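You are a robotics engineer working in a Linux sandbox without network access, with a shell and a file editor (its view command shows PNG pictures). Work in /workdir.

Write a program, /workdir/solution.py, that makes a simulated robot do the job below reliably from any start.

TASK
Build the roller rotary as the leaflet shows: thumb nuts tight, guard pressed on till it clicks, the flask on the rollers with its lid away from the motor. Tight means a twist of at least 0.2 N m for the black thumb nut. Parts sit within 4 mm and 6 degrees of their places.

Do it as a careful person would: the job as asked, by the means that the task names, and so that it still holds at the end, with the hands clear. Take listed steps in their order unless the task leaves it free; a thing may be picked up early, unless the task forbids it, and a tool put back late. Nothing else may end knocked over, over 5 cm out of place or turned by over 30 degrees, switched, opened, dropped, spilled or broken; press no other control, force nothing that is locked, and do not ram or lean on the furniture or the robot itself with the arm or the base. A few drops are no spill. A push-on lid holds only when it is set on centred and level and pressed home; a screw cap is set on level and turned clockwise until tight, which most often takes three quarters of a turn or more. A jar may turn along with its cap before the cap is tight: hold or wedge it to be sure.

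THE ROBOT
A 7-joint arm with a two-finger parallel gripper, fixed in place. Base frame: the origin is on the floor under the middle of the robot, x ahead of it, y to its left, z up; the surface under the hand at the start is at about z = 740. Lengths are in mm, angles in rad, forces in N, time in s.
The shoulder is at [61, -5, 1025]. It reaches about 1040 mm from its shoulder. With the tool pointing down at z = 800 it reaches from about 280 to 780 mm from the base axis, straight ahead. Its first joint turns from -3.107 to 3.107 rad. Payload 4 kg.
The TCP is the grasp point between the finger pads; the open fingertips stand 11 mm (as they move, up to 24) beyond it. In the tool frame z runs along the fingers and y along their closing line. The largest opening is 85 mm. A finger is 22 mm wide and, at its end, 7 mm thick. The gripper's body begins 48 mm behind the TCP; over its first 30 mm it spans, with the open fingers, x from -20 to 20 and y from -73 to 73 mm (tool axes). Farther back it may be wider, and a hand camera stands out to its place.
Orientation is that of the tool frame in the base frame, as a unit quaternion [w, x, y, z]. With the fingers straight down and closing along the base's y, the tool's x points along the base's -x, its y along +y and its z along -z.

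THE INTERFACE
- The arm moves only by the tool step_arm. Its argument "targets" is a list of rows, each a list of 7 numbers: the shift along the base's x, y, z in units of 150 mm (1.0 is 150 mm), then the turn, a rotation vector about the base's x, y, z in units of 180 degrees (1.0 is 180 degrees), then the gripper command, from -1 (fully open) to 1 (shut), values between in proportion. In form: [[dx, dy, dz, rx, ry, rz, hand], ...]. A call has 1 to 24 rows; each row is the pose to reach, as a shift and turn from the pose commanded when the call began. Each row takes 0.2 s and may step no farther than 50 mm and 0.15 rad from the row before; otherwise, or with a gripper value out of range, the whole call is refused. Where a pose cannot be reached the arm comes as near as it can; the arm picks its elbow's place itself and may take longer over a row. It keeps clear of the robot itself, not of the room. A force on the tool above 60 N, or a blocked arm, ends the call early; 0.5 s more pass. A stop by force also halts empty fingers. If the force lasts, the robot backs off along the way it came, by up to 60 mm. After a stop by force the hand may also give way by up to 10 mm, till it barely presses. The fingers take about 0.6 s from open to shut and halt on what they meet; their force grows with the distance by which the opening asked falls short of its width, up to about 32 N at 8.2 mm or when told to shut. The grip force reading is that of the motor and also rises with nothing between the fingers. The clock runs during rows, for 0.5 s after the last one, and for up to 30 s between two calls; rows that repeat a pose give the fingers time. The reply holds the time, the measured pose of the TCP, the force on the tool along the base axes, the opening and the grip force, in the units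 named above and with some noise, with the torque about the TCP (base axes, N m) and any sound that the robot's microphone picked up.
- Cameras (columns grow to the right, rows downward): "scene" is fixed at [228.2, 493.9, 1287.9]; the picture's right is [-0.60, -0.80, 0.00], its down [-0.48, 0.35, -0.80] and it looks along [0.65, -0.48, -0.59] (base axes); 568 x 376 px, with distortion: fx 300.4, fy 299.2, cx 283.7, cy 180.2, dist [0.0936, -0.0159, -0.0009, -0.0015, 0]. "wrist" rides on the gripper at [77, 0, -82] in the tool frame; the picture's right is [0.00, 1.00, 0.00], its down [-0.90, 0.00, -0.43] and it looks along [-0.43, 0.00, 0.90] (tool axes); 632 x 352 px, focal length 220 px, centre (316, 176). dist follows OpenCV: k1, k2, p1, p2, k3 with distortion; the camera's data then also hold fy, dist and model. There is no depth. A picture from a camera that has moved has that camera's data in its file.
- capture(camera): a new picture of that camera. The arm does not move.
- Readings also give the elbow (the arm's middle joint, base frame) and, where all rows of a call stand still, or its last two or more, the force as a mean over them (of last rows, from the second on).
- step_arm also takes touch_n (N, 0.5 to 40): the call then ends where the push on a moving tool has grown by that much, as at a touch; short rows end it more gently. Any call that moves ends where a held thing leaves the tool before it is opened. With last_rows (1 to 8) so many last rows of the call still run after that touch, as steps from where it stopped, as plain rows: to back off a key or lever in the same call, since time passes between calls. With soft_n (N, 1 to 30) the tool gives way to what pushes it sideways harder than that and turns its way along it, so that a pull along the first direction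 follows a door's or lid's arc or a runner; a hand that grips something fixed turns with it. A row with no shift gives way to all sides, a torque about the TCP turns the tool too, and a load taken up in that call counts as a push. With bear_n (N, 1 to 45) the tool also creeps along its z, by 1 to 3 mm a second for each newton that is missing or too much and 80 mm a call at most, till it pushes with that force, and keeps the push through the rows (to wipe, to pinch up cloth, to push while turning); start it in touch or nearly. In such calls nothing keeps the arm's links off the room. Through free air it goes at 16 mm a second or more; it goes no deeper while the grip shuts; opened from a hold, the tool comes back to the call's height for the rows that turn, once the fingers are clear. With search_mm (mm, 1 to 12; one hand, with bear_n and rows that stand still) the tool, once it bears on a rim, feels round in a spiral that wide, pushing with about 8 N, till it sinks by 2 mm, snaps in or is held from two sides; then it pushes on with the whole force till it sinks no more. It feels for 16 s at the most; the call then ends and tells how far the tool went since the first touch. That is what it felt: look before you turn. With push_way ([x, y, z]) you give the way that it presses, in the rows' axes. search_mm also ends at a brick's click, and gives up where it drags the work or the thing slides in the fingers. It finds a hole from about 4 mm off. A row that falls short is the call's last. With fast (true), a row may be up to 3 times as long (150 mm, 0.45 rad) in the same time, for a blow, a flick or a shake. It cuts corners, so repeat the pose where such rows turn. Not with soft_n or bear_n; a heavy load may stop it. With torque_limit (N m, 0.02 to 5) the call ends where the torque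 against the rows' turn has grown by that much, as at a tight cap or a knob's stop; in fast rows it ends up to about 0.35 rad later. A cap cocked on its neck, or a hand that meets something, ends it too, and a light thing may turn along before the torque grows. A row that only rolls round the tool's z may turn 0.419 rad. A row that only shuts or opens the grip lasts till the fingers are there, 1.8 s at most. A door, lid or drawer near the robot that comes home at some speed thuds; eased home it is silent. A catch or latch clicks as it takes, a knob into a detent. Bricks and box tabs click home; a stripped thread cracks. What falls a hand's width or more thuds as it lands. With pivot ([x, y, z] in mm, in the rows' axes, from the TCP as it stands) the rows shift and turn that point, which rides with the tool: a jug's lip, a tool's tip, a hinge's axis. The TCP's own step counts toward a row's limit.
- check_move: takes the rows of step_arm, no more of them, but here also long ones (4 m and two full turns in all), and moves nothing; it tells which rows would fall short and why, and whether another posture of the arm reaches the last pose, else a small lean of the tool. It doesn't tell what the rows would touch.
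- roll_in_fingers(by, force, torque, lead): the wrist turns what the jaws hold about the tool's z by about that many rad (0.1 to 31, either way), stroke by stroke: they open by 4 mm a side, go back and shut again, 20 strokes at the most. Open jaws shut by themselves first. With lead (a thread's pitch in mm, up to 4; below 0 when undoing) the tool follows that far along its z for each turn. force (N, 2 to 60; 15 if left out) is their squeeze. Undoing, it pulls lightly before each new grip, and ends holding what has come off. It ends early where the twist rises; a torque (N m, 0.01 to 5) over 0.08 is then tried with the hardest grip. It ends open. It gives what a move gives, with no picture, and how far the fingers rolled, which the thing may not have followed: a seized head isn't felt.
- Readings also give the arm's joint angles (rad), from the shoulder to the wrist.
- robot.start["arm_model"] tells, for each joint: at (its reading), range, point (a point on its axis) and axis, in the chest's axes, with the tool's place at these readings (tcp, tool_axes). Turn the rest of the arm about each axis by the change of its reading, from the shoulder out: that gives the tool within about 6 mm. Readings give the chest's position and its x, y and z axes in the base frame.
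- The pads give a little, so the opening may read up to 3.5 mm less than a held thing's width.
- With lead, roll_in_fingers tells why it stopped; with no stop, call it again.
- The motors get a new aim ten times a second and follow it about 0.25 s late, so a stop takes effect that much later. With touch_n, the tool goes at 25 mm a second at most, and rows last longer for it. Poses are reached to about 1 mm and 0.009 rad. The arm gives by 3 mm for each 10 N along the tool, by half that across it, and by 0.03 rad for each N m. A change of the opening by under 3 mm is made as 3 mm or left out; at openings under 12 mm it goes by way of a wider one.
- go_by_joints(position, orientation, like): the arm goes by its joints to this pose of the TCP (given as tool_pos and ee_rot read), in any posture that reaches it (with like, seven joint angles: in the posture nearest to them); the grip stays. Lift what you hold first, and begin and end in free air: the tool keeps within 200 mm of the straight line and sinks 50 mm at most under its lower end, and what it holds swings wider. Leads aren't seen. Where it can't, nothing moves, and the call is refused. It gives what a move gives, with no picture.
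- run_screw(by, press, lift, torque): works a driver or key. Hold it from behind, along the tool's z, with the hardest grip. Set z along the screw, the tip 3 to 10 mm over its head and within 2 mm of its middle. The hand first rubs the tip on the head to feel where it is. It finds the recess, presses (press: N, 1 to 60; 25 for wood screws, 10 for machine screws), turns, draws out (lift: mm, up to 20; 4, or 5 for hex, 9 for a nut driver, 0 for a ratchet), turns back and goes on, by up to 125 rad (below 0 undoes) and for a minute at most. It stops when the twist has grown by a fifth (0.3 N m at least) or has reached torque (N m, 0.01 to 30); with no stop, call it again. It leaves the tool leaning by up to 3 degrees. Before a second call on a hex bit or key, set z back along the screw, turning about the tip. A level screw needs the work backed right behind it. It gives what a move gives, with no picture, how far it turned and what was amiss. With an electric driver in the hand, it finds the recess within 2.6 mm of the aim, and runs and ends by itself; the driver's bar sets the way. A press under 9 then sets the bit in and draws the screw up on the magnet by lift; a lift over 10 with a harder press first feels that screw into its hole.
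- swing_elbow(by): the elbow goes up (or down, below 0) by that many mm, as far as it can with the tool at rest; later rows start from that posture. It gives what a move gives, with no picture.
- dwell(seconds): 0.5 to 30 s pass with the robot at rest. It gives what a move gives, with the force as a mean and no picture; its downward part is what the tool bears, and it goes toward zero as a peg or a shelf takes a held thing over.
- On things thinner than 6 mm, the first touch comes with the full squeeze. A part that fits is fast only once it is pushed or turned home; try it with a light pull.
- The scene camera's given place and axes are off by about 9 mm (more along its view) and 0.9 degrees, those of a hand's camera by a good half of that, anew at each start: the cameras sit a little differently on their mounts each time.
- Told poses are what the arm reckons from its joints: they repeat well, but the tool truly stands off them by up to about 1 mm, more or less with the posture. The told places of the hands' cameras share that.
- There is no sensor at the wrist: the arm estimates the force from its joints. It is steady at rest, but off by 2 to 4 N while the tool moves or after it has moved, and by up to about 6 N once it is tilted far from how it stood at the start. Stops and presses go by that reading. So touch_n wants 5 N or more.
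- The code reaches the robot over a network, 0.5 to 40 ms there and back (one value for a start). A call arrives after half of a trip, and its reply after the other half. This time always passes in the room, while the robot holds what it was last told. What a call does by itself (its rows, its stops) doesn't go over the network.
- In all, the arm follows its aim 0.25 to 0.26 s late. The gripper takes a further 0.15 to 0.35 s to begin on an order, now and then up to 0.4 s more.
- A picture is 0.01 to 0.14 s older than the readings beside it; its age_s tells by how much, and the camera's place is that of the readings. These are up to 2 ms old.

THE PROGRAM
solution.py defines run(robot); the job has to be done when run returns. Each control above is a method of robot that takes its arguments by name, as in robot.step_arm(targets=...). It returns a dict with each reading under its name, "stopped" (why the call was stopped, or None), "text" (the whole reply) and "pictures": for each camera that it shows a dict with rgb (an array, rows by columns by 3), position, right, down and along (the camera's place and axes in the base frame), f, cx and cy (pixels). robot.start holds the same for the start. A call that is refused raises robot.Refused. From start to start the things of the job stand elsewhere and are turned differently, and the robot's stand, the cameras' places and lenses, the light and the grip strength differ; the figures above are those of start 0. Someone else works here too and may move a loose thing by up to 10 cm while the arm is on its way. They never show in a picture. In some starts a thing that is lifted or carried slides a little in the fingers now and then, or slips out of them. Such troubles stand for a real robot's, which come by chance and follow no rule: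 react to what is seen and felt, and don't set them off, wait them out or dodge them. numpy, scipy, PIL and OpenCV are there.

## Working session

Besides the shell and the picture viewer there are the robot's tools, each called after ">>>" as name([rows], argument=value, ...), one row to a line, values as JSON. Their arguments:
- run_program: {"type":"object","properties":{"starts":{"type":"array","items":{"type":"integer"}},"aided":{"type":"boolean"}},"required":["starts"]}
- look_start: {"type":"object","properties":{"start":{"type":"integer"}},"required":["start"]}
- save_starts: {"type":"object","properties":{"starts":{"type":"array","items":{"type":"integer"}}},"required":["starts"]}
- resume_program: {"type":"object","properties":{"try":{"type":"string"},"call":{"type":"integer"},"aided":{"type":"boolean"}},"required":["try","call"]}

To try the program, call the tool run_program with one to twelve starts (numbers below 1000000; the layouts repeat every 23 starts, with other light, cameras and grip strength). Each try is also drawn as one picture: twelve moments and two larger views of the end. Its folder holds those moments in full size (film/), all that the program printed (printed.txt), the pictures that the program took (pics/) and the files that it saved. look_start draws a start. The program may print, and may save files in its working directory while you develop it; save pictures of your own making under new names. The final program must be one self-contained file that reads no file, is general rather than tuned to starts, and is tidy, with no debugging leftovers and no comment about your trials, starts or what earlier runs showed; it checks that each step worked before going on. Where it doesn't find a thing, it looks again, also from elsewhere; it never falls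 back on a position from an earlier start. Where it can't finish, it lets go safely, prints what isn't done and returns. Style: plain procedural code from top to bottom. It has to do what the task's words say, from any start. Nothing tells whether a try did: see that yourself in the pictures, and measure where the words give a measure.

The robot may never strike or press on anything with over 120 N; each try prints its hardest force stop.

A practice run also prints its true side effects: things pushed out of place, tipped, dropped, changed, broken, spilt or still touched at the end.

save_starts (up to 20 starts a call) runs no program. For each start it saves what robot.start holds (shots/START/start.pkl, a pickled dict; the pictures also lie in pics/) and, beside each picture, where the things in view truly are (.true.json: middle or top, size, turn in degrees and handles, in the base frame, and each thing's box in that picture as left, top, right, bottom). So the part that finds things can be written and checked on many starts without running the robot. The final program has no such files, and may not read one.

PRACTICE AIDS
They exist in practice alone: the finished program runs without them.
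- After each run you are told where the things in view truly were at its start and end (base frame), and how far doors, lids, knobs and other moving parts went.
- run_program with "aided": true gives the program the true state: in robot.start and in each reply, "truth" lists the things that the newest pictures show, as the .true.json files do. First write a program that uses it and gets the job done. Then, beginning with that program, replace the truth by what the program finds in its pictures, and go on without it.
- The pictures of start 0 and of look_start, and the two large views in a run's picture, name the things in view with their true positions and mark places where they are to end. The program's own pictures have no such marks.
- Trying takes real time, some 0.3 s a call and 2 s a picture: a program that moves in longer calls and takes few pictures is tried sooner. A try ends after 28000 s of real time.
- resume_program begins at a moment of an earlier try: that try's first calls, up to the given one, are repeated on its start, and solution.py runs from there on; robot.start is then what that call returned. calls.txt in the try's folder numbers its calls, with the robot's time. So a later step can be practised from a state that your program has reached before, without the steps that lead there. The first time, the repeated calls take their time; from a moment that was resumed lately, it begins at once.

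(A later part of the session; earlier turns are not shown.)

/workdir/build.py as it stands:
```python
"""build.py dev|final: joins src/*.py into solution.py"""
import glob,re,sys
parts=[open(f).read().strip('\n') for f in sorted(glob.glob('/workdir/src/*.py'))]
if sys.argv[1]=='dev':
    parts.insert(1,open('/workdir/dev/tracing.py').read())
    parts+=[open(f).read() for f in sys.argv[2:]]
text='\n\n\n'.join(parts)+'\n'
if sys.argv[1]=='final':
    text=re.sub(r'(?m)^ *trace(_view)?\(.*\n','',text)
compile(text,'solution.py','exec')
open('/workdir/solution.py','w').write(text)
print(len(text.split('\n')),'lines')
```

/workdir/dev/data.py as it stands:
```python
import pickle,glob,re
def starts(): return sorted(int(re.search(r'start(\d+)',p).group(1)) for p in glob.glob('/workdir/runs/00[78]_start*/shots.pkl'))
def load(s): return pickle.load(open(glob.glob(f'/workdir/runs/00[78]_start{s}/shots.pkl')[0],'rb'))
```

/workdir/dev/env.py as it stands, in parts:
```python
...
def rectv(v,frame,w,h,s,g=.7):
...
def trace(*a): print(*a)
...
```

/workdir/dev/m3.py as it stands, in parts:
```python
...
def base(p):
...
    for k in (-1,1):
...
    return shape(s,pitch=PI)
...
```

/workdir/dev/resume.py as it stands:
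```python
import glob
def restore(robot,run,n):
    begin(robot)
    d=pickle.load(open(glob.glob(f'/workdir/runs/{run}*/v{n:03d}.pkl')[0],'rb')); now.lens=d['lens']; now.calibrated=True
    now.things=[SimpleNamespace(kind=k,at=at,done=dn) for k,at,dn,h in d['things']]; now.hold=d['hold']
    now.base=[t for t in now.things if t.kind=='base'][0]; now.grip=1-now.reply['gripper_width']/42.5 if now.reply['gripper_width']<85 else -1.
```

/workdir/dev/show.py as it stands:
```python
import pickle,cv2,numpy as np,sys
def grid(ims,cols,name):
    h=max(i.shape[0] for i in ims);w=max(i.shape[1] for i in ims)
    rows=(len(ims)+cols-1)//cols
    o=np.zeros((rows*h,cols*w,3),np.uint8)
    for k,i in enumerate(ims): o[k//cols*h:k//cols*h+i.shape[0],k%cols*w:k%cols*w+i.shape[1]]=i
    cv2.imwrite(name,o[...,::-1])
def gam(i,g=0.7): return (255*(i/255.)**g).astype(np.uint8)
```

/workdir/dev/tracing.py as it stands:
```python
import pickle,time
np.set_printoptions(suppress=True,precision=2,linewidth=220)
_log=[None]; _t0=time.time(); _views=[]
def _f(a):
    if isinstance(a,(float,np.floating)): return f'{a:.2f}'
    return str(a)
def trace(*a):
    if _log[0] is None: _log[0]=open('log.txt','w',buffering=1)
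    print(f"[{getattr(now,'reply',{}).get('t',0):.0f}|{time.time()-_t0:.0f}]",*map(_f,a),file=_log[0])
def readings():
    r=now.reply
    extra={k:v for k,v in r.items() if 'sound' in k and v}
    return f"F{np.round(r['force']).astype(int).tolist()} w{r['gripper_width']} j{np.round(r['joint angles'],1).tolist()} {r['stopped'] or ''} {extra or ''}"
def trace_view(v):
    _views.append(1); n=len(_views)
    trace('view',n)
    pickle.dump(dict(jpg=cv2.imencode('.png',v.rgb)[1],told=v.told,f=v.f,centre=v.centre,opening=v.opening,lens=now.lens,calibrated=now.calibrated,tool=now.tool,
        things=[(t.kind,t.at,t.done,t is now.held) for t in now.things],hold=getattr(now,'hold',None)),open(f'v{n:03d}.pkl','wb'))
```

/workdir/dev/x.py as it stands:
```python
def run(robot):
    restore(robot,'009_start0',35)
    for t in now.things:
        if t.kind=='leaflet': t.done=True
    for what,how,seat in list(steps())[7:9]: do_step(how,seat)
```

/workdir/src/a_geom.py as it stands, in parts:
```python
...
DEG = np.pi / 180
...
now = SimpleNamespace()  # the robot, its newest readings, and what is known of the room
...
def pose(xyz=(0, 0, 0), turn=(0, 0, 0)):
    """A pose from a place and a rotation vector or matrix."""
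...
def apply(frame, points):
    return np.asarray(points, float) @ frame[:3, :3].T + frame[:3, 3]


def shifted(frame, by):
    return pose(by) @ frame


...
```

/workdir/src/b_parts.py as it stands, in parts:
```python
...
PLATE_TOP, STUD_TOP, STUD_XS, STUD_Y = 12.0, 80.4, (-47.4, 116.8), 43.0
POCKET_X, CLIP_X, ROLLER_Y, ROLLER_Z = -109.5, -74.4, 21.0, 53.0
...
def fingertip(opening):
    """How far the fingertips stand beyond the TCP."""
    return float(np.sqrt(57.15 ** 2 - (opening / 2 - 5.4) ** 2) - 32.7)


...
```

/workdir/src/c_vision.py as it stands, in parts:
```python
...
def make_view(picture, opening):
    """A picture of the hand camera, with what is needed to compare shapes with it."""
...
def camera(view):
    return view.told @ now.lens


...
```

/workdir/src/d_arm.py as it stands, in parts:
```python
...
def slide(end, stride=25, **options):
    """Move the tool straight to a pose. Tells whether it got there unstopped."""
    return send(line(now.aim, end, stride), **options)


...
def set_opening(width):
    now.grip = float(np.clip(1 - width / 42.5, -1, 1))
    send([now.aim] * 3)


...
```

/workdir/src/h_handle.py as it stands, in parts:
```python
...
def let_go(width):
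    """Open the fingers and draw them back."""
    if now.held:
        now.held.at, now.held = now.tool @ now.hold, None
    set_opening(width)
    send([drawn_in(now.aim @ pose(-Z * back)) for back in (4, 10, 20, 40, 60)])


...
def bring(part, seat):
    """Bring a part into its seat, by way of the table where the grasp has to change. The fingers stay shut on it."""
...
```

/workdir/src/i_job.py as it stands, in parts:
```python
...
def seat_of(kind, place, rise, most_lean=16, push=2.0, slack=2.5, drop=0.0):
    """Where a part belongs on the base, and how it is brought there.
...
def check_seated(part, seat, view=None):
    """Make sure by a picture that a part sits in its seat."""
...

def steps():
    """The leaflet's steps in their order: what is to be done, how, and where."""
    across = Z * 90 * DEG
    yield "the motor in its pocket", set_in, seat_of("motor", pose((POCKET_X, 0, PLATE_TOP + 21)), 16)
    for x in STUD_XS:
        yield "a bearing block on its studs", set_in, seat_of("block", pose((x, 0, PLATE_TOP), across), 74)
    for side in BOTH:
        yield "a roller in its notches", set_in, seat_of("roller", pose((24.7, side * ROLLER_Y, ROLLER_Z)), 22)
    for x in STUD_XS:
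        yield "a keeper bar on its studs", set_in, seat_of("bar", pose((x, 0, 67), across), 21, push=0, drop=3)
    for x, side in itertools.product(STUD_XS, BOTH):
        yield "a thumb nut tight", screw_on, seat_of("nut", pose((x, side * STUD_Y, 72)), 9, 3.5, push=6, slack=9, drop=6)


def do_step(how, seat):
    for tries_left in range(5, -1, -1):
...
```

```bash
cd /workdir && cat runs/010_start0/log.txt | cut -c1-900 | grep -v ' view \| travel '
```

```text
[227|118] route nut [432.14  -8.82 739.63] direct [array([-179.51,   -0.01,   -0.  ]), array([-168.31,    0.  ,   -0.  ])] 46 46
[228|119] send 2 {} [-0.33  0.11  0.12] [ 0.08  2.07 -0.59] F[-1, 0, 0] w46.4 j[0.0, 0.4, 0.1, 2.0, -0.1, 0.7, 0.1]  
[228|119] follow nut [ 0.2  -0.34 -0.13] [-0.   -0.01  0.1 ] 0.88
[229|120] send 2 {} [ 0.06  0.35 -0.15] [ 0.07  4.07 -4.27] F[-1, 2, 0] w46.4 j[0.0, 0.5, 0.1, 2.1, -0.1, 0.6, 0.1]  
[231|121] send 3 {'touch_n': 10} [0.26 0.35 0.15] [ 0.08  2.07 -2.27] F[0, 0, 0] w46.4 j[0.0, 0.6, 0.1, 2.1, -0.1, 0.4, 0.1]  
[231|121] follow nut [-0. -0.  0.] [ 0. -0.  0.] 0.00
[231|121] TROUBLE the nut is not where it was
[233|122] send 4 {} [0.07 0.45 0.85] [ 2.11 -3.92 -4.27] F[0, 1, 0] w46.4 j[0.0, 0.4, 0.1, 2.0, -0.1, 0.6, 0.1]  
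[234|123] send 3 {} [0.07 0.75 0.25] [ 2.11 -3.92 -4.27] F[-2, 0, 1] w85.1 j[0.0, 0.4, 0.1, 2.0, -0.1, 0.6, 0.1]  
[239|124] send 19 {} [ 0.26 -0.24  0.4 ] [ 1.41 -1.41 -2.83] F[-1, 0, -1] w85.1 j[-0.1, 0.2, -0.2, 1.8, 0.0, 1.1, 1.5]  
[244|127] send 24 {} [0.46 0.16 0.4 ] [ 0.18 -2.82 -4.  ] F[0, 0, 0] w85.1 j[0.2, 0.2, 0.3, 1.8, -0.1, 1.1, -1.3]  
[245|127] send 2 {} [0.16 0.36 0.2 ] [-0.   -2.83 -2.83] F[-1, 1, 0] w85.1 j[0.2, 0.2, 0.3, 1.8, -0.1, 1.1, -1.4]  
[245|128] stock [('nut', [723.0, 163.0, 739.0]), ('nut', [356.0, -55.0, 739.0]), ('guard', [634.0, -204.0, 750.0]), ('nut', [490.0, 193.0, 740.0]), ('flask', [877.0, 396.0, 765.0]), ('rest', [697.0, 406.0, 738.0]), ('nut', [489.0, 20.0, 740.0])] {}
[245|128] route nut [489.25  19.81 739.59] direct [array([179.9 ,   0.  ,   0.01]), array([-168.31,    0.  ,   -0.  ])] 46 46
[247|129] send 3 {} [0.16 0.36 0.1 ] [-0.   -2.83 -1.41] F[-1, 1, 0] w46.4 j[0.2, 0.2, 0.3, 1.8, -0.1, 1.1, -1.4]  
[251|131] send 18 {} [ 0.24  0.29 -0.63] [ 1.98  1.89 -6.23] F[-1, 0, 0] w46.4 j[0.1, 0.5, 0.0, 1.9, -0.0, 0.8, -0.0]  
[251|131] follow nut [-0.09 -0.44 -0.12] [-0.   -0.01  0.08] 0.86
[252|132] send 2 {} [-0.27  0.14 -0.21] [ 1.98  1.89 -7.58] F[0, 0, -1] w46.4 j[0.1, 0.6, 0.0, 1.9, -0.0, 0.7, -0.0]  
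[255|133] send 3 {'touch_n': 10} [ 0.04  0.14 -0.41] [ 1.98  1.89 -7.58] F[1, 2, 1] w46.4 j[0.1, 0.7, 0.0, 1.9, -0.0, 0.5, -0.0]  
[255|133] follow nut [ 0.35 -0.12 -0.44] [ 0.01  0.01 -0.02] 0.86
[256|134] send 3 {} [ 0.14  0.24 -0.01] [ 1.98 -0.11 -7.58] F[1, 2, 1] w25.9 j[0.1, 0.7, 0.0, 1.9, -0.0, 0.5, -0.0]  
[258|136] send 6 {} [0.34 0.24 0.62] [ 1.98 -0.11 -7.58] F[0, 0, 1] w25.9 j[0.1, 0.5, 0.0, 1.9, -0.0, 0.8, -0.0]  
[260|137] send 7 {} [-0.49  0.99 -0.44] [ 8.16 -1.17 -3.73] F[0, 0, 0] w25.9 j[0.3, 0.7, -0.0, 1.4, 0.0, 1.0, -0.1]  
[260|138] hold (0, 0, 0) [-0.83  0.56  0.84] [-0.01  0.18  0.  ] 0.79
[260|138] base [-0.32 -0.55 -1.25] [ 0.01  0.   -0.04] 0.72
[261|139] send 2 {} [0.94 0.26 0.52] [ 0.04 -1.08 -5.72] F[-1, 1, 0] w25.9 j[0.3, 0.7, -0.0, 1.4, 0.0, 1.0, -0.1]  
[262|140] send 2 {'touch_n': 12} [-0.06 -0.24  7.02] [ 2.03 -0.87 -5.73] F[-4, -1, 11] w25.9 j[0.3, 0.7, -0.0, 1.4, 0.0, 1.0, -0.1]  
[262|140] insert nut 0 short 1.02 [-0.06 -0.24]
[326|222] roll t: 325.6
tool_pos: [578.9, 172.1, 850.3]
ee_rot: [0.006, -0.014, 1.0, 0.002]
force: [0.3, 1.2, -0.6]
mean force: [0.25, 1.13, -0.55]
wrist_torque: [-0.07, 0.07, -0.17]
gripper_width: 38.7
finger_force: 0.0
joint angles: [0.749, 0.841, 0.792, 1.454, -0.641, 1.101, -2.951]
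elbow: [297.1, 210.0, 1301.9]
chest position: [0.2, 0.2, 1024.8]
chest axes: [[1.0, 0.0, 0.0], [0.0, 1.0, 0.0], [0.0, 0.0, 1.0]]
fingers rolled: 15.882
strokes: 6
[398|313] roll t: 397.5
tool_pos: [578.2, 172.4, 848.2]
ee_rot: [0.009, -0.007, 1.0, -0.009]
force: [-0.3, -0.8, -0.9]
mean force: [-0.43, -0.69, -0.94]
wrist_torque: [0.17, -0.16, -0.06]
gripper_width: 38.7
finger_force: 0.0
joint angles: [0.766, 0.85, 0.806, 1.454, -0.632, 1.096, -2.978]
elbow: [295.1, 215.9, 1298.8]
chest position: [0.2, 0.2, 1024.8]
chest axes: [[1.0, 0.0, 0.0], [0.0, 1.0, 0.0], [0.0, 0.0, 1.0]]
fingers rolled: 15.708
strokes: 6
[437|373] roll t: 437.3
tool_pos: [578.7, 172.2, 847.3]
ee_rot: [0.003, -0.505, 0.863, -0.01]
force: [1.0, 0.4, -0.4]
mean force: [1.04, 0.36, -0.46]
wrist_torque: [-0.11, 0.11, -0.12]
gripper_width: 38.4
finger_force: 0.0
joint angles: [0.635, 0.785, 0.548, 1.445, -0.428, 1.019, -2.082]
elbow: [305.2, 173.0, 1320.1]
chest position: [0.2, 0.2, 1024.8]
chest axes: [[1.0, 0.0, 0.0], [0.0, 1.0, 0.0], [0.0, 0.0, 1.0]]
fingers rolled: 5.62
strokes: 4
stopped: the twist at the wrist rose to the torque asked for
[439|374] send 3 {} [0. 0. 0.] [0. 0. 0.] F[1, 0, 0] w46.4 j[0.6, 0.8, 0.5, 1.4, -0.4, 1.0, -2.1]  
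[440|375] send 5 {} [0.12 0.15 0.01] [ 1.75  1.   -2.73] F[0, 1, -1] w46.4 j[0.7, 0.7, 0.6, 1.4, -0.4, 1.2, -2.1]  
[440|375] base [ 0.21 -0.09 -0.77] [ 0.   -0.01  0.02] 0.74
[440|375] seated nut [-0.75 -0.49 -1.38] [-0.29  0.01  0.1 ] 0.75
[440|375] route nut [490.42 192.62 739.52] direct [array([-150.46,    0.01,   -0.01]), array([-168.31,    0.  ,   -0.  ])] 46 46
[446|378] send 23 {} [0.1  0.6  0.14] [-2.05 -0.4   0.04] F[0, 0, 2] w46.4 j[0.4, 0.6, -0.1, 1.7, 0.1, 0.8, 0.0]  
[446|378] follow nut [-0.16 -0.01 -0.11] [ 0.   -0.01  0.09] 0.80
[447|378] send 2 {} [ 0.65 -0.1  -0.05] [-2.05 -0.4  -1.55] F[0, 2, 1] w46.4 j[0.4, 0.7, -0.1, 1.7, 0.1, 0.8, 0.0]  
[449|379] send 4 {'touch_n': 10} [-0.06 -0.01 -0.05] [-0.12  0.11 -1.55] F[0, 0, 0] w46.4 j[0.4, 0.7, -0.1, 1.8, 0.1, 0.6, 0.0]  
[449|380] follow nut [ 0.21 -0.06 -0.34] [ 0.02 -0.01 -0.03] 0.79
[450|381] send 3 {} [-0.26 -0.11 -0.05] [-0.12  0.11 -1.55] F[0, 0, 0] w25.6 j[0.4, 0.7, -0.1, 1.8, 0.1, 0.6, 0.0]  
[452|382] send 6 {} [-0.36  0.09 -0.19] [-0.12  0.11 -1.55] F[0, 0, 0] w25.6 j[0.4, 0.6, -0.1, 1.7, 0.1, 0.8, 0.0]  
[454|384] send 8 {} [-0.05 -0.24  0.26] [1.58 4.18 2.24] F[1, 1, -1] w25.6 j[0.3, 0.9, -0.0, 1.0, 0.0, 1.2, -0.1]  
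[454|385] hold (0, 0, 0) [-0.49  0.61  1.05] [-0.    0.06  0.  ] 0.74
[454|385] hold (0, 0, 0) [-0.49  0.61  1.05] [-0.    0.06  0.  ] 0.74
[454|385] hold (0, 0, -8) [-0.37  0.63  0.73] [0.   6.34 0.  ] 0.72
[454|385] hold (0, 0, 8) [-0.51  0.47  0.31] [-0.02 -3.06  0.  ] 0.68
[454|385] hold (0, 6, 0) [-1.06  0.61 -4.17] [-0.01 -0.03  0.  ] 0.74
[454|385] hold (0, 6, -8) [-1.2   0.65 -3.96] [-0.    6.89  0.  ] 0.74
[454|385] hold (0, 6, 8) [-1.38  0.54 -4.51] [-0.03 -3.54  0.  ] 0.66
[454|385] hold (-6, 6, 0) [ 4.52  0.6  -3.65] [-0.01  0.15  0.  ] 0.72
[454|385] hold (-6, 6, 8) [ 3.83  0.48 -3.47] [-0.02 -3.73  0.  ] 0.66
[454|385] base [-0.22 -0.24 -1.09] [0.01 0.01 0.06] 0.55
[456|386] send 2 {} [0.19 0.04 0.63] [1.29 3.87 2.24] F[0, 1, 0] w25.6 j[0.3, 0.9, -0.0, 1.0, 0.0, 1.2, -0.1]  
[457|388] send 2 {'touch_n': 12} [ 0.09 -0.46  6.13] [-0.49  1.67  2.24] F[-3, -2, 9] w25.3 j[0.3, 0.9, -0.0, 1.0, 0.0, 1.2, -0.1]  
[457|388] insert nut 0 short 0.13 [ 0.09 -0.46]
[519|478] roll t: 518.9
tool_pos: [665.3, 167.5, 851.2]
ee_rot: [0.001, -0.098, 0.995, 0.004]
force: [-1.2, 0.4, -1.6]
mean force: [-0.88, 0.34, -1.66]
wrist_torque: [-0.03, -0.19, -0.19]
gripper_width: 38.4
finger_force: 0.2
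joint angles: [0.532, 0.977, 0.646, 1.049, -0.557, 1.269, -2.897]
elbow: [366.0, 172.9, 1257.2]
chest position: [0.2, 0.2, 1024.8]
chest axes: [[1.0, 0.0, 0.0], [0.0, 1.0, 0.0], [0.0, 0.0, 1.0]]
fingers rolled: 15.708
strokes: 6
[591|573] roll t: 590.9
tool_pos: [665.5, 167.5, 849.5]
ee_rot: [0.005, -0.183, 0.983, -0.002]
force: [-0.8, -0.2, -0.7]
mean force: [-0.8, -0.29, -0.71]
wrist_torque: [0.07, -0.33, -0.18]
gripper_width: 38.4
finger_force: 0.2
joint angles: [0.531, 0.969, 0.616, 1.061, -0.524, 1.243, -2.745]
elbow: [364.0, 171.0, 1260.1]
chest position: [0.2, 0.2, 1024.8]
chest axes: [[1.0, 0.0, 0.0], [0.0, 1.0, 0.0], [0.0, 0.0, 1.0]]
fingers rolled: 15.533
strokes: 6
[639|642] roll t: 639.3
tool_pos: [664.5, 167.2, 848.5]
ee_rot: [-0.003, 1.0, 0.001, 0.0]
force: [-0.7, -0.7, -1.1]
mean force: [-0.72, -0.71, -1.13]
wrist_torque: [0.23, -0.12, -0.05]
gripper_width: 38.4
finger_force: 0.1
joint angles: [0.262, 0.927, -0.009, 1.035, 0.002, 1.178, -0.265]
elbow: [385.9, 81.9, 1277.8]
chest position: [0.2, 0.2, 1024.8]
chest axes: [[1.0, 0.0, 0.0], [0.0, 1.0, 0.0], [0.0, 0.0, 1.0]]
fingers rolled: 6.51
strokes: 5
stopped: the twist at the wrist rose to the torque asked for
[641|643] send 3 {} [0. 0. 0.] [0. 0. 0.] F[-1, -1, -1] w46.4 j[0.3, 0.9, -0.0, 1.0, 0.0, 1.2, -0.3]  
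[642|644] send 5 {} [ 0.2  -0.24 -0.1 ] [ 0.   -0.01  2.  ] F[0, 0, -1] w46.4 j[0.3, 0.9, -0.0, 0.9, 0.0, 1.3, -0.3]  
[642|644] base [-0.04 -0.5  -1.07] [0.01 0.01 0.  ] 0.56
[642|644] seated nut [ 0.01  0.09 -0.5 ] [ 0.26 -0.59 -0.02] 0.77
```

View /workdir/runs/010_start0/film.png

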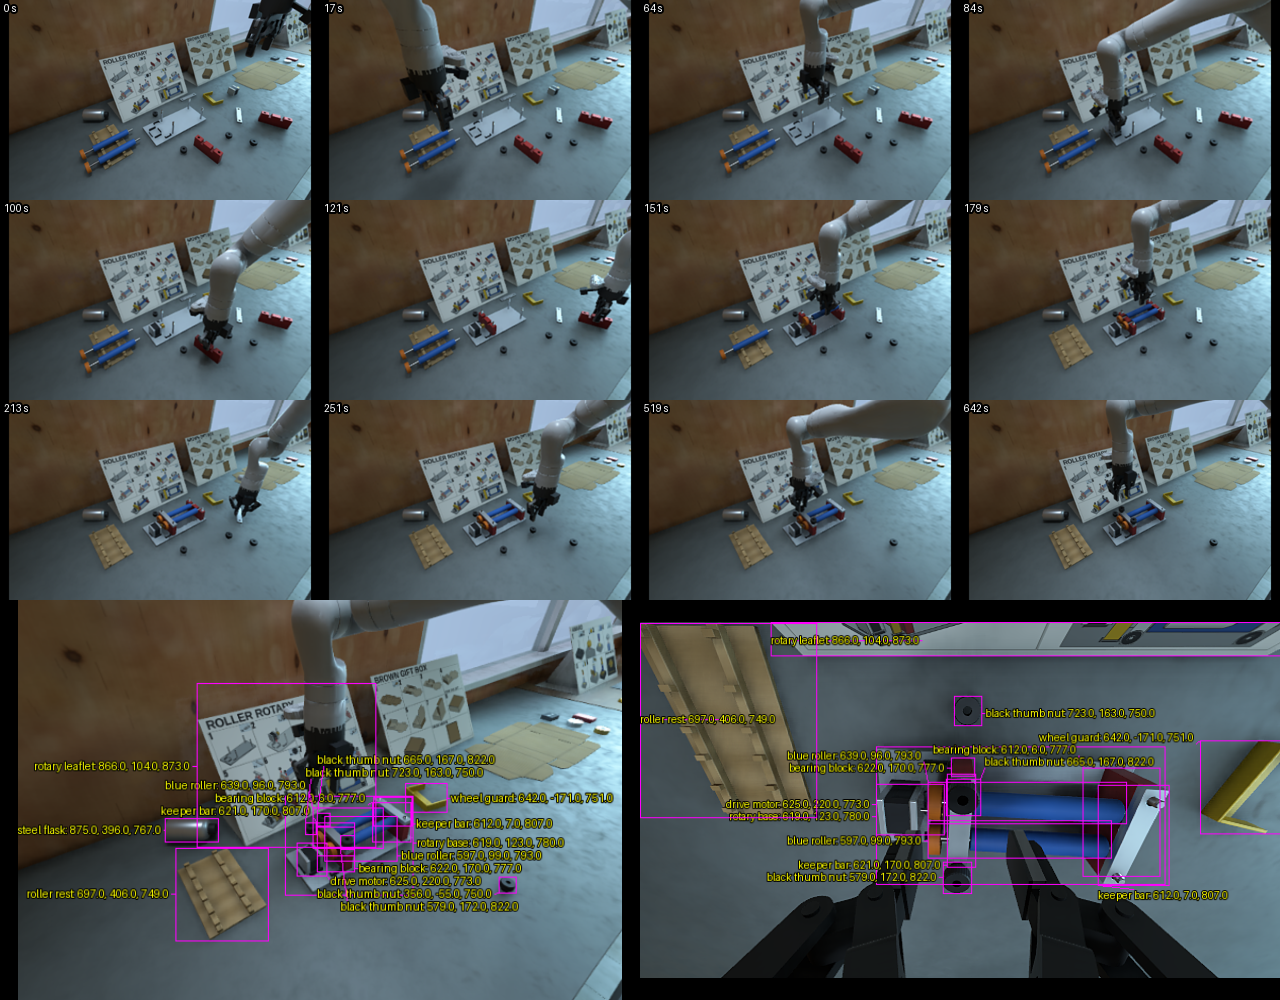

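```bash
cd /workdir && ls runs dev pics | head -100; tail -5 runs/010_start0/calls.txt; cat dev/env.py dev/p1.py dev/sv.py
```

```text
dev:
a.png
b.png
base.py
cal.pkl
cal0.pkl
data.py
env.py
kin.py
m0.png
m1.png
m1.py
m2.py
m3.py
meas.py
mont.py
p1.py
rect.py
resume.py
shots0.pkl
shots1.pkl
show.py
sv.py
t1.py
t2.py
t3.py
t4.py
t5.py
t6.py
t7.py
tab.py
tracing.py
x.py

pics:

runs:
002_start1
004_start0
005_start0
006_start0
007_start2
007_start4
008_start0
008_start1
008_start10
008_start11
008_start13
008_start20
008_start3
008_start5
008_start6
008_start7
008_start8
008_start9
009_start0
010_start0
181 590.9 s roll_in_fingers
182 639.3 s roll_in_fingers
183 640.9 s step_arm
184 642.4 s step_arm
185 642.4 s capture
import sys,pickle,time,glob
for f in sorted(glob.glob('/workdir/src/*.py')): exec(compile(open(f).read(),f,'exec'))
from show import grid,gam
from data import starts,load
np.set_printoptions(suppress=True,precision=2,linewidth=170)
def rectv(v,frame,w,h,s,g=.7):
    cam=v.told@now.lens
    a,b=np.meshgrid((np.arange(int(w*s))+.5)/s-w/2,(np.arange(int(h*s))+.5)/s-h/2)
    q=project(v,apply(inverse(cam)@frame,np.stack([a,-b,0*a],-1))).astype(np.float32)
    im=gam(cv2.remap(v.rgb,q,None,cv2.INTER_CUBIC),g); st=10 if s>2.5 else 50
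    for k in range(-int(w/2/st)*st,int(w/2)+1,st):
        x=int((k+w/2)*s); cv2.line(im,(x,0),(x,10),(255,255,0)); cv2.putText(im,str(k),(x-8,22),0,.35,(255,255,0))
    for k in range(-int(h/2/st)*st,int(h/2)+1,st):
        y=int((h/2-k)*s); cv2.line(im,(0,y),(10,y),(255,255,0)); cv2.putText(im,str(k),(12,y+4),0,.35,(255,255,0))
    return im
def overlay(v,items,s=3,crop=True,g=.7,mask=False):
    im=gam(v.rgb,g)
    if mask: im[...,0][~v.clear]=np.minimum(im[...,0][~v.clear].astype(int)+60,255)
    im=cv2.resize(im,None,fx=s,fy=s,interpolation=cv2.INTER_CUBIC); allp=[np.zeros((0,2))]
    for body,where in items:
        _,px,_=outline(v,body,inverse(v.told@now.lens)@where,()); allp.append(px)
        for p in px: cv2.circle(im,tuple(np.rint(((p+.5)*s-.5)*16).astype(int)),12,(0,255,0),-1,cv2.LINE_AA,4)
    allp=np.vstack(allp)
    if crop and len(allp):
        lo=np.maximum(allp.min(0)-12,0)*s; hi=(allp.max(0)+12)*s
        im=im[int(lo[1]):int(hi[1]),int(lo[0]):int(hi[0])]
    return im
NAMES={'rotary base':'base','drive motor':'motor','bearing block':'block','keeper bar':'bar','blue roller':'roller','steel flask':'flask','black thumb nut':'nut','wheel guard':'guard','roller rest':'rest','rotary leaflet':'leaflet'}
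def setup(s):
    cal=pickle.load(open('/workdir/dev/cal.pkl','rb')); now.lens,B=cal[s]; now.calibrated=True
    sh,tr=load(s); V=[make_view(p,85) for p,r in sh]; T={}
    for x in tr:
        k=NAMES.get(x['name']) or ('leaflet' if 'leaflet' in x['name'] else None)
        if k: T.setdefault(k,[]).append(x)
    return V,T,B
def tpose(k,x):
    P=pose(x['centre'],Z*x['yaw']*DEG)
    if k=='guard': return pose(x['centre'],Z*(x['yaw']+180)*DEG)@pose(turn=-Y*90*DEG)@pose((0,0,-33))
    if k=='motor': P=P@pose((-12,0,0))
    if k in('base','block','nut','rest','leaflet'): P[2,3]=740
    return P
def nud(P,x): return pose(P[:3,3]+x[:3],x[3:6])@pose(turn=P[:3,:3])
def near(V,P,n=3):
    def q(v):
        c=inverse(camera(v))@P; px=project(v,c[:3,3]); 
        ok=c[2,3]>30 and (px>10).all() and (px<v.size-10).all() and v.clear[int(px[1]),int(px[0])]
        return np.linalg.norm(c[:3,3]) if ok else 1e9
    return [v for v in sorted(V,key=q)[:n] if q(v)<1e9]
def trace(*a): print(*a)
def runview(run,n):
    d=pickle.load(open(glob.glob(f'/workdir/runs/{run}*/v{n:03d}.pkl')[0],'rb')); now.lens=d['lens']; now.calibrated=d['calibrated']
    rgb=cv2.imdecode(d['jpg'],1); R=d['told']
    v=make_view(dict(right=R[:3,0],down=R[:3,1],along=R[:3,2],position=R[:3,3],rgb=rgb,f=d['f'],cx=d['centre'][0]+.5,cy=d['centre'][1]+.5),d['opening'])
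    now.things=[SimpleNamespace(kind=k,at=at,done=dn) for k,at,dn,h in d['things']]; now.held=None; now.tool=d['tool']; now.hold=d['hold']
    for t,x in zip(now.things,d['things']):
        if x[3]: now.held=t; t.at=v.told@inverse(MOUNT)@d['hold']
        if t.kind=='base': now.base=t
    return v
from env import *
import json
SEATS=[("motor",pose((POCKET_X,0,31)),16,16)]+[("block",pose((x,0,10),Z*90*DEG),76,16) for x in STUD_XS]+[("roller",pose((24.7,s*21,ROLLER_Z)),22,16) for s in BOTH]+[("bar",pose((x,0,69),Z*90*DEG),22,16) for x in STUD_XS]+[("nut",pose((x,s*43,77)),10,6) for x in STUD_XS for s in BOTH]+[("guard",pose((CLIP_X,0,13)),70,10),("flask",pose((35,0,83.4)),20,45)]
for s in [int(a) for a in sys.argv[1:]] or range(23):
    tr={}
    for f in glob.glob(f'/workdir/shots/{s}/pics/*.true.json'):
        for x in json.load(open(f))['things']: tr[(x['name'],tuple(x['centre']))]=x
    if s in starts():
        for x in load(s)[1]: tr[(x['name'],tuple(x['centre']))]=x
    now.things=[]; now.held=None
    for x in tr.values():
        k=NAMES.get(x['name']) or ('leaflet' if 'leaflet' in x['name'] else None)
        if k: now.things.append(SimpleNamespace(kind=k,at=tpose(k,x),done=k=='base'))
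    now.base=[t for t in now.things if t.kind=='base'][0]; B=now.base.at; out=[]; t0=time.time()
    for k,pl,rise,ml in SEATS:
        c=[t for t in now.things if t.kind==k and not t.done]
        if not c: out.append(k+'?'); continue
        p=c[0]; seat=SimpleNamespace(at=B@pl,rise=rise,most_lean=ml); o=''
        try:
            for n in range(4):
                take,put,st=route(p,seat)
                l=[np.linalg.norm(spin_and_lean(t.tool)[1])/DEG for t in (take,put)]
                o+=f'({l[0]:.0f}>{l[1]:.0f}{"!" if take.opening-take.width<10 else ""})' if max(l)>3 or st or take.opening-take.width<10 else ''
                if not st: break
                p.at=st.at
        except Trouble as e: o+='FAIL'+str(p.at[:3,3].round())+str(round(heading(p.at)/DEG))
        p.at=seat.at@pose((0,0,{'bar':-4,'nut':-7}.get(k,0))); p.done=True
        if o: out.append(k+o)
    print(s,round(time.time()-t0,1),' '.join(out))
from env import *
run=sys.argv[1]; ims=[]
for n in sys.argv[2:]:
    v=runview(run,int(n.rstrip('rm'))); ims.append(overlay(v,[] if 'r' in n else [(SHAPES[t.kind],t.at) for t in now.things],1.2 if len(sys.argv)>4 else 2,crop=False,mask='m' in n))
grid(ims,2 if len(ims)>2 else 1,'a.png')
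```

```bash
cd /workdir && for r in 002_start1 004_start0 005_start0 006_start0 007_start2; do echo $r; ls runs/$r/pics | wc -l; done; cat dev/m3.py | head -60; cat dev/show.py dev/mont.py
```

```text
002_start1
4
004_start0
8
005_start0
50
006_start0
36
007_start2
32
from meas import *
d=pickle.load(open('shots0.pkl','rb')); d.update(pickle.load(open('shots1.pkl','rb')))
V={k:mkview(p) for k,(p,r) in d.items() if k[0]!='s'}
x,Ps=pickle.load(open('cal0.pkl','rb')); D=pose(x[:3],x[3:6])
def dimfit(build,p0,T0,keys,sp=(1,1,.01,.001,.001,.02),reaches=(4,3,2,2,1.5,1.5),sd=1.):
    names=list(p0); p=np.array([p0[n] for n in names],float); p00=p.copy(); t=np.zeros(6); n=len(p)
    S=np.r_[np.full(n,sd),sp]
    def fr(t): return shifted(pose(T0[:3,3],pose(turn=t[3:])[:3,:3]@T0[:3,:3]),t[:3])
    for reach in reaches:
        b=build(SimpleNamespace(**dict(zip(names,p)))); marks=[]
        for k in keys:
            pl=inverse(V[k].told@D)@fr(t); pts,px,nn=outline(V[k],b,pl)
            idx=np.array([np.argmin(((b.points-q)**2).sum(1)) for q in pts],int)
            off,c=find_edges(V[k],px,nn,reach); marks.append((k,idx,nn,(px*nn).sum(1)+off,np.clip((c-.03)/.12,0,1)))
        def res(P,t): return np.concatenate([(project(V[k],apply(inverse(V[k].told@D)@fr(t),P[idx]))*nn).sum(1)-g for k,idx,nn,g,_ in marks])
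        r=res(b.points,t); J=[]
        for i in range(n):
            q=p.copy(); q[i]+=1e-4; b2=build(SimpleNamespace(**dict(zip(names,q))))
            J.append((res(b2.points,t)-r)/1e-4 if len(b2.points)==len(b.points) else 0*r)
        for i in range(6): J.append((res(b.points,t+np.eye(6)[i]*1e-5)-r)/1e-5)
        J=np.array(J).T*S; tr=np.concatenate([m[4] for m in marks]); cur=np.r_[p-p00,t]/S; st=np.zeros(n+6)
        for sc in (.6,.3,.2,.2):
            w=tr/(1+((r+J@st)/(sc*reach))**2); st=-np.linalg.solve(J.T*w@J+np.eye(n+6),J.T*w@r+cur)
        p+=(st*S)[:n]; t+=(st*S)[n:]
    print(build.__name__,{k:round(float(v),2) for k,v in zip(names,p)},fr(t)[:3,3],t[3:],'med',np.median(abs(r[tr>.5])).round(2))
    b=build(SimpleNamespace(**dict(zip(names,p))))
    return [overlay(V[k],[(b,inverse(V[k].told@D)@fr(t),())],s=3) for k in keys]
PI=2.013
def base(p):
    s=[box((-140,140),(-59,59),(0,10),"w")]
    for k in (-1,1):
        s+=[box((p.mx-p.sl,p.mx+p.sl),(k*p.si,k*p.so),(10,p.h),'k'),box((p.mx+k*p.ei,p.mx+k*p.eo),(-p.el,p.el),(10,p.h),'k'),
            box((p.gx-p.cl,p.gx+p.cl),(k*p.ci,k*p.co),(10,p.ch),'k')]
        s+=[box((p.gx+j*p.ti,p.gx+j*p.to),(k*p.ta,k*p.tb),(10,p.th),'k') for j in (-1,1)]
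        for xx in (p.x1,p.x2): s+=[rod(2,(10,p.z1),p.r,'s',(xx,k*p.sy),12),rod(2,(p.z1,80),(p.r,p.r2),'s',(xx,k*p.sy),12)]
    return shape(s,pitch=PI)
def block(p):
    a,b=p.nx-p.nw,p.nx+p.nw; lo=p.nz; c=p.c
    s=[box((-54,54),(-10,10),(0,lo),'r'),prism(1,[(-a,lo),(a,lo),(a,50-p.cz),(a-c,50),(c-a,50),(-a,50-p.cz)],-10,10,'r')]
    s+=[prism(1,[(k*b,lo),(k*54,lo),(k*54,50),(k*(b+c),50),(k*b,50-p.cz)],-10,10,'r') for k in (-1,1)]
    return shape(s,[(2,50,(k*p.hx,0),p.hr,1) for k in (-1,1)],pitch=PI)
def bar(p): return shape([box((-p.l,p.l),(-p.w,p.w),(0,10),'w')],[(2,10,(k*p.hx,0),p.hr,1) for k in (-1,1)],pitch=PI)
def nut(p): return shape([rod(2,(0,p.z),p.rb,'k'),rod(2,(p.z,p.h),p.r,'k')],[(2,p.h,(0,0),p.hr,1)],pitch=PI)
def roller(p): return shape([rod(0,(p.w1,103.5),p.rs,'s',sides=12),rod(0,(p.w0,p.w1),p.rw,'o'),rod(0,(p.b0,p.b1),p.rb,'b')],pitch=PI)
def motor(p):
    c=p.c;h=p.h
    return shape([box((-20,p.a),(-p.w,p.w),(-21,21),'s'),box((p.b,p.e),(-p.w,p.w),(-21,21),'s'),prism(0,[(-h,c-h),(c-h,-h),(h-c,-h),(h,c-h),(h,h-c),(h-c,h),(c-h,h),(-h,h-c)],p.a,p.b,'k'),rod(0,(p.e,p.p0),p.rs,'s',sides=8),rod(0,(p.p0,p.p1),p.rp,'y')],pitch=PI)
def guard(p): return shape([box((-11,11),(-p.w,p.w),(p.t,66),'y'),box((-11,p.wt),(-p.li,p.li),(p.wz,p.t),'y')]+[box((-11,11),(k*p.li,k*p.w),(p.z0,p.t),'y') for k in (-1,1)],pitch=PI)
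if __name__=='__main__':
    o=dimfit(base,dict(mx=-110,sl=16,si=22,so=24.5,h=18,ei=20,eo=23.5,el=13.5,gx=-74,cl=11,ci=47,co=50,ch=18,ti=12,to=14.5,ta=42,tb=50,th=18,x1=-48,x2=116,sy=43,r=4,r2=3,z1=77),Ps[0],['base0','base1','base2','base3','base4','blk0'])
    ims=[o[3][-500:],o[1][:,-500:]]
    ims+=dimfit(block,dict(nx=21,nw=4.5,nz=41,c=2.5,cz=3,hx=44,hr=4.6),Ps[2],['blk0','blk1','blk2','base4'])[1:3]
    ims+=dimfit(bar,dict(l=54,w=10,hx=44,hr=4.6),Ps[1],['bar0','grd0'])[:1]
    ims+=dimfit(nut,dict(z=8,rb=7.5,h=21,r=13,hr=4),pose((356,-55,740)),['nut1','nut0','blk0'])[:1]
    ims+=dimfit(roller,dict(w0=-102,w1=-92,rw=18,rs=4,b0=-62,b1=78,rb=12),pose((629,408,765),Z*-90*DEG),['rol0','rest0','rest1','base1'],sp=(1,2,2,.001,.03,.02),reaches=(8,6,4,3,2,2),sd=3)[:1]
    ims+=dimfit(motor,dict(a=-13,b=12,e=18,w=21,h=20.5,c=4,p0=32,p1=44,rp=10,rs=2.5),pose((613+.8,-324+12,761),Z*-94*DEG),['mot0','mot1','mot2','grd0','grd1'],reaches=(6,4,3,2,2,2))[:2]
    ims+=dimfit(guard,dict(w=46,t=63,wt=-9,li=42,wz=29,z0=0),pose((642,-171,751),Z*(76+180)*DEG)@pose(turn=-Y*np.pi/2)@pose((0,0,-33)) ,['grd0','grd1','grd2','bar0','mot1'],reaches=(6,4,3,2,2,2),sd=2)[:2]
    grid([i[:330,:400] for i in ims],4,'a.png')
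import pickle,cv2,numpy as np,sys
def grid(ims,cols,name):
    h=max(i.shape[0] for i in ims);w=max(i.shape[1] for i in ims)
    rows=(len(ims)+cols-1)//cols
    o=np.zeros((rows*h,cols*w,3),np.uint8)
    for k,i in enumerate(ims): o[k//cols*h:k//cols*h+i.shape[0],k%cols*w:k%cols*w+i.shape[1]]=i
    cv2.imwrite(name,o[...,::-1])
def gam(i,g=0.7): return (255*(i/255.)**g).astype(np.uint8)
import pickle,numpy as np,cv2,json,sys
def mont(ss,name):
    rows=[]
    for s in ss:
        d=pickle.load(open(f'shots/{s}/start.pkl','rb'))
        a=d['pictures']['scene']['rgb'];b=d['pictures']['wrist']['rgb']
        im=np.zeros((376,1200,3),np.uint8);im[:,:568]=a;im[:352,568:]=b
        cv2.putText(im,str(s),(5,25),0,0.8,(255,255,0),2)
        rows.append(im)
    cv2.imwrite(name,np.vstack(rows)[...,::-1])
mont([0,2,3,4],'dev/m0.png');mont([5,6,7,8],'dev/m1.png')
```

```bash
cd /workdir/dev && python - <<'E'
from env import *
d=pickle.load(open('shots0.pkl','rb')); d.update(pickle.load(open('shots1.pkl','rb')))
print(list(d))
ks=[k for k in d if k.startswith('l')]
print(ks)
grid([d[k][0]['rgb'] for k in ks],2,'a.png')
E
```

```text
['p2', 'p3', 'p4', 'p8', 'p7', 'p6', 'fin', 'top', 'base0', 'base1', 'base2', 'base3', 'base4', 'rest0', 'rest1', 'blk0', 'blk1', 'nut0', 'bar0', 'grd0', 'grd1', 'mot0', 'mot1', 'g0', 's0', 's1', 's2', 's3', 'w30', 's4', 'w55', 'w85', 'w0', 'rol0', 'fl1', 'nut1', 'grd2', 'mot2', 'blk2']
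[]Traceback (most recent call last):
  File "<stdin>", line 6, in <module>
  File "/workdir/dev/show.py", line 3, in grid
    h=max(i.shape[0] for i in ims);w=max(i.shape[1] for i in ims)
ValueError: max() iterable argument is empty
```

```bash
cd /workdir/dev && python - <<'E'
from env import *
d=pickle.load(open('shots0.pkl','rb')); d.update(pickle.load(open('shots1.pkl','rb')))
grid([gam(d[k][0]['rgb']) for k in ['p8','p7','p6','fin']],2,'a.png')
E
```

```text
(no output)
```

View /workdir/dev/a.png

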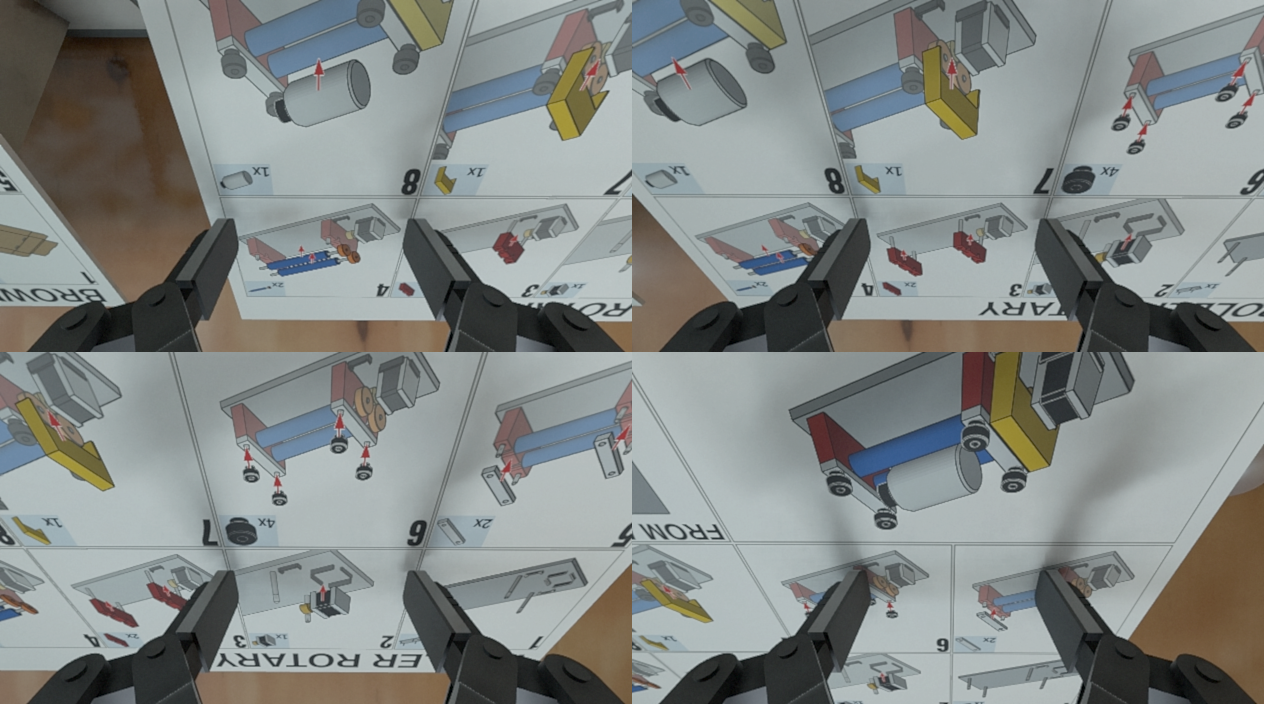

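```bash
cd /workdir/dev && python - <<'E'
from env import *
d=pickle.load(open('shots0.pkl','rb')); d.update(pickle.load(open('shots1.pkl','rb')))
x,Ps=pickle.load(open('cal0.pkl','rb')); now.lens=pose(x[:3],x[3:6]); now.calibrated=True
# leaflet plane: foot at x=866-96, leaning 30 deg
n=np.array([-np.cos(30*DEG),0,np.sin(30*DEG)]); up=np.array([np.sin(30*DEG),0,np.cos(30*DEG)]); r=np.array([0,-1,0])
ims=[]
for k in ['fin','top']:
    v=make_view(d[k][0],85); cam=camera(v); o=np.array([770,104,740.]); 
    t=((o-cam[:3,3])@n)/(cam[:3,2]@n); c=cam[:3,3]+t*cam[:3,2]
    F=pose(c-up*28,np.array([r,up,n]).T)
    ims.append(rectv(v,F,150,110,6))
    pickle.dump(ims,open('leaf.pkl','wb'))
grid(ims,1,'a.png')
E
```

```text
(no output)
```

View /workdir/dev/a.png

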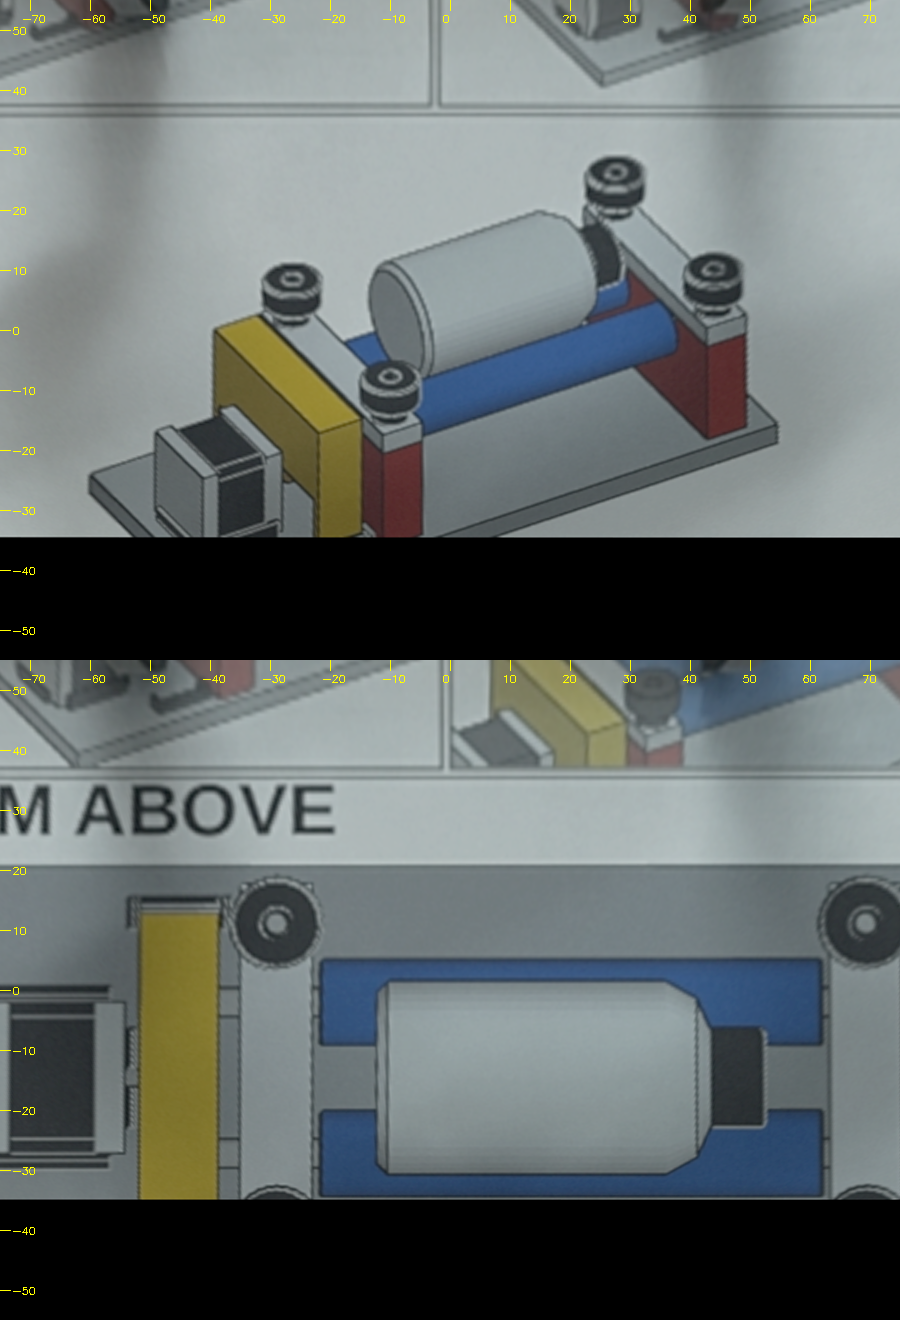

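```bash
cd /workdir && python - <<'E'
import re
p='src/i_job.py'; s=open(p).read()
s=s.replace('''def steps():''','''def press_on(part, seat):
    put = bring(part, seat)
    let_go(put.opening)
    check_seated(part, seat)
    set_opening(0)
    top = apply(now.base.at @ seat.place, (0, 0, 66))
    tool = pose(top - now.aim[:3, 2] * fingertip(0), now.aim[:3, :3])
    slide(shifted(tool, 12 * Z))
    trace(list(now.reply), now.reply["text"])
    slide(shifted(tool, -5 * Z), 3, touch_n=6)
    for k in range(16):
        slide(shifted(now.aim, -1 * Z))
        trace("press", now.tool[2, 3] - tool[2, 3], now.reply["force"], now.reply["text"].split("chest axes")[1].split("\\n")[1:])
        if np.linalg.norm(now.reply["force"]) > 45:
            break
    let_go(0)
    set_opening(85)
    check_seated(part, seat)


def steps():''')
s=s.replace('''push=6, slack=9, drop=6)
''','''push=6, slack=9, drop=6)
    yield "the guard clicked on", press_on, seat_of("guard", pose((CLIP_X, 0, PLATE_TOP)), 76, 10, push=2, slack=2, drop=3)
    yield "the flask on the rollers", set_in, seat_of("flask", pose((34.8, 0, ROLLER_Z + 32.7)), 20, 45)
''')
open(p,'w').write(s)
p='dev/x.py'; s=open(p).read()
s=s.replace('[7:9]','[11:13]')
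open(p,'w').write(s)
E
python build.py dev dev/resume.py dev/x.py
```

```text
1381 lines
```

>>> resume_program(try="009_start0", call=138, aided=true)

```text
start 0: the program crashed; ended at 287 s after 28 calls; force stops 0; side effects: roll guard is still touched; picture: runs/011_start0/film.png
truly, at the start (base frame, mm): rotary base middle [619.0, 123.0, 780.0], turned -93.0 degrees; drive motor middle [613.0, -324.0, 761.0], turned -94.0 degrees; bearing block middle [436.0, 124.0, 765.0], turned -175.0 degrees; keeper bar middle [482.0, -165.0, 745.0], turned 124.0 degrees; bearing block middle [366.0, -236.0, 765.0], turned -155.0 degrees; keeper bar middle [735.0, -75.0, 745.0], turned -93.0 degrees; blue roller middle [629.0, 408.0, 765.0], turned -90.0 degrees; blue roller middle [691.0, 408.0, 765.0], turned -90.0 degrees; steel flask middle [875.0, 396.0, 767.0], turned -127.0 degrees; black thumb nut middle [723.0, 163.0, 750.0], turned 65.0 degrees; black thumb nut middle [356.0, -55.0, 750.0], turned 136.0 degrees; black thumb nut middle [432.0, -9.0, 750.0], turned -34.0 degrees; black thumb nut middle [490.0, 193.0, 750.0], turned -140.0 degrees; wheel guard middle [642.0, -171.0, 751.0], turned 76.0 degrees
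truly, at the end (base frame, mm): rotary base middle [619.0, 123.0, 780.0], turned -93.0 degrees; drive motor middle [625.0, 220.0, 773.0], turned -93.0 degrees; bearing block middle [622.0, 170.0, 777.0], turned 177.0 degrees; keeper bar middle [612.0, 7.0, 807.0], turned 177.0 degrees; bearing block middle [612.0, 6.0, 777.0], turned 177.0 degrees; keeper bar middle [621.0, 170.0, 807.0], turned -3.0 degrees; blue roller middle [597.0, 99.0, 793.0], turned -93.0 degrees; blue roller middle [639.0, 96.0, 793.0], turned -93.0 degrees; steel flask middle [875.0, 396.0, 767.0], turned -127.0 degrees; black thumb nut middle [723.0, 163.0, 750.0], turned 65.0 degrees; black thumb nut middle [356.0, -55.0, 750.0], turned 136.0 degrees; black thumb nut middle [432.0, -9.0, 750.0], turned -34.0 degrees; black thumb nut middle [490.0, 193.0, 750.0], turned -140.0 degrees; wheel guard middle [492.0, 206.0, 915.0], turned 7.0 degrees; roller rest middle [697.0, 406.0, 749.0], turned -90.0 degrees; rotary leaflet middle [866.0, 104.0, 873.0], turned -90.0 degrees
truly, parts that move: brown gift box lid flap turns from 90 (shut) to 0 (open) degrees: 0 at the start, 0 to 0 on the way, 0 at the end
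Trying again: the guard is not where it was.
Trying again: the arm was stopped on its way (None).
Traceback (most recent call last):
  File "solution.py", line 1342, in do_step
    how(part, seat)
    ~~~^^^^^^^^^^^^
  File "solution.py", line 1303, in press_on
    put = bring(part, seat)
  File "solution.py", line 1233, in bring
    lay_down(part, put)
    ~~~~~~~~^^^^^^^^^^^
  File "solution.py", line 1192, in lay_down
    travel(drawn_in(shifted(put.tool, Z * (CARRY_HEIGHT - TABLE))))
    ~~~~~~^^^^^^^^^^^^^^^^^^^^^^^^^^^^^^^^^^^^^^^^^^^^^^^^^^^^^^^^^
  File "solution.py", line 995, in travel
    raise Trouble(f"the arm was stopped on its way ({now.reply['stopped']})")
<run_path>.Trouble: the arm was stopped on its way (None)

During handling of the above exception, another exception occurred:

Traceback (most recent call last):
  File "solution.py", line 1379, in run
    for what,how,seat in list(steps())[11:13]: do_step(how,seat)
                                               ~~~~~~~^^^^^^^^^^
  File "solution.py", line 1350, in do_step
    recover(part)
    ~~~~~~~^^^^^^
  File "solution.py", line 1241, in recover
    put_aside(part)
    ~~~~~~~~~^^^^^^
  File "solution.py", line 1258, in put_aside
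    travel(shifted(tool, Z * (CARRY_HEIGHT - TABLE)))
    ~~~~~~^^^^^^^^^^^^^^^^^^^^^^^^^^^^^^^^^^^^^^^^^^^
  File "solution.py", line 995, in travel
    raise Trouble(f"the arm was stopped on its way ({now.reply['stopped']})")
<run_path>.Trouble: the arm was stopped on its way (None)
```

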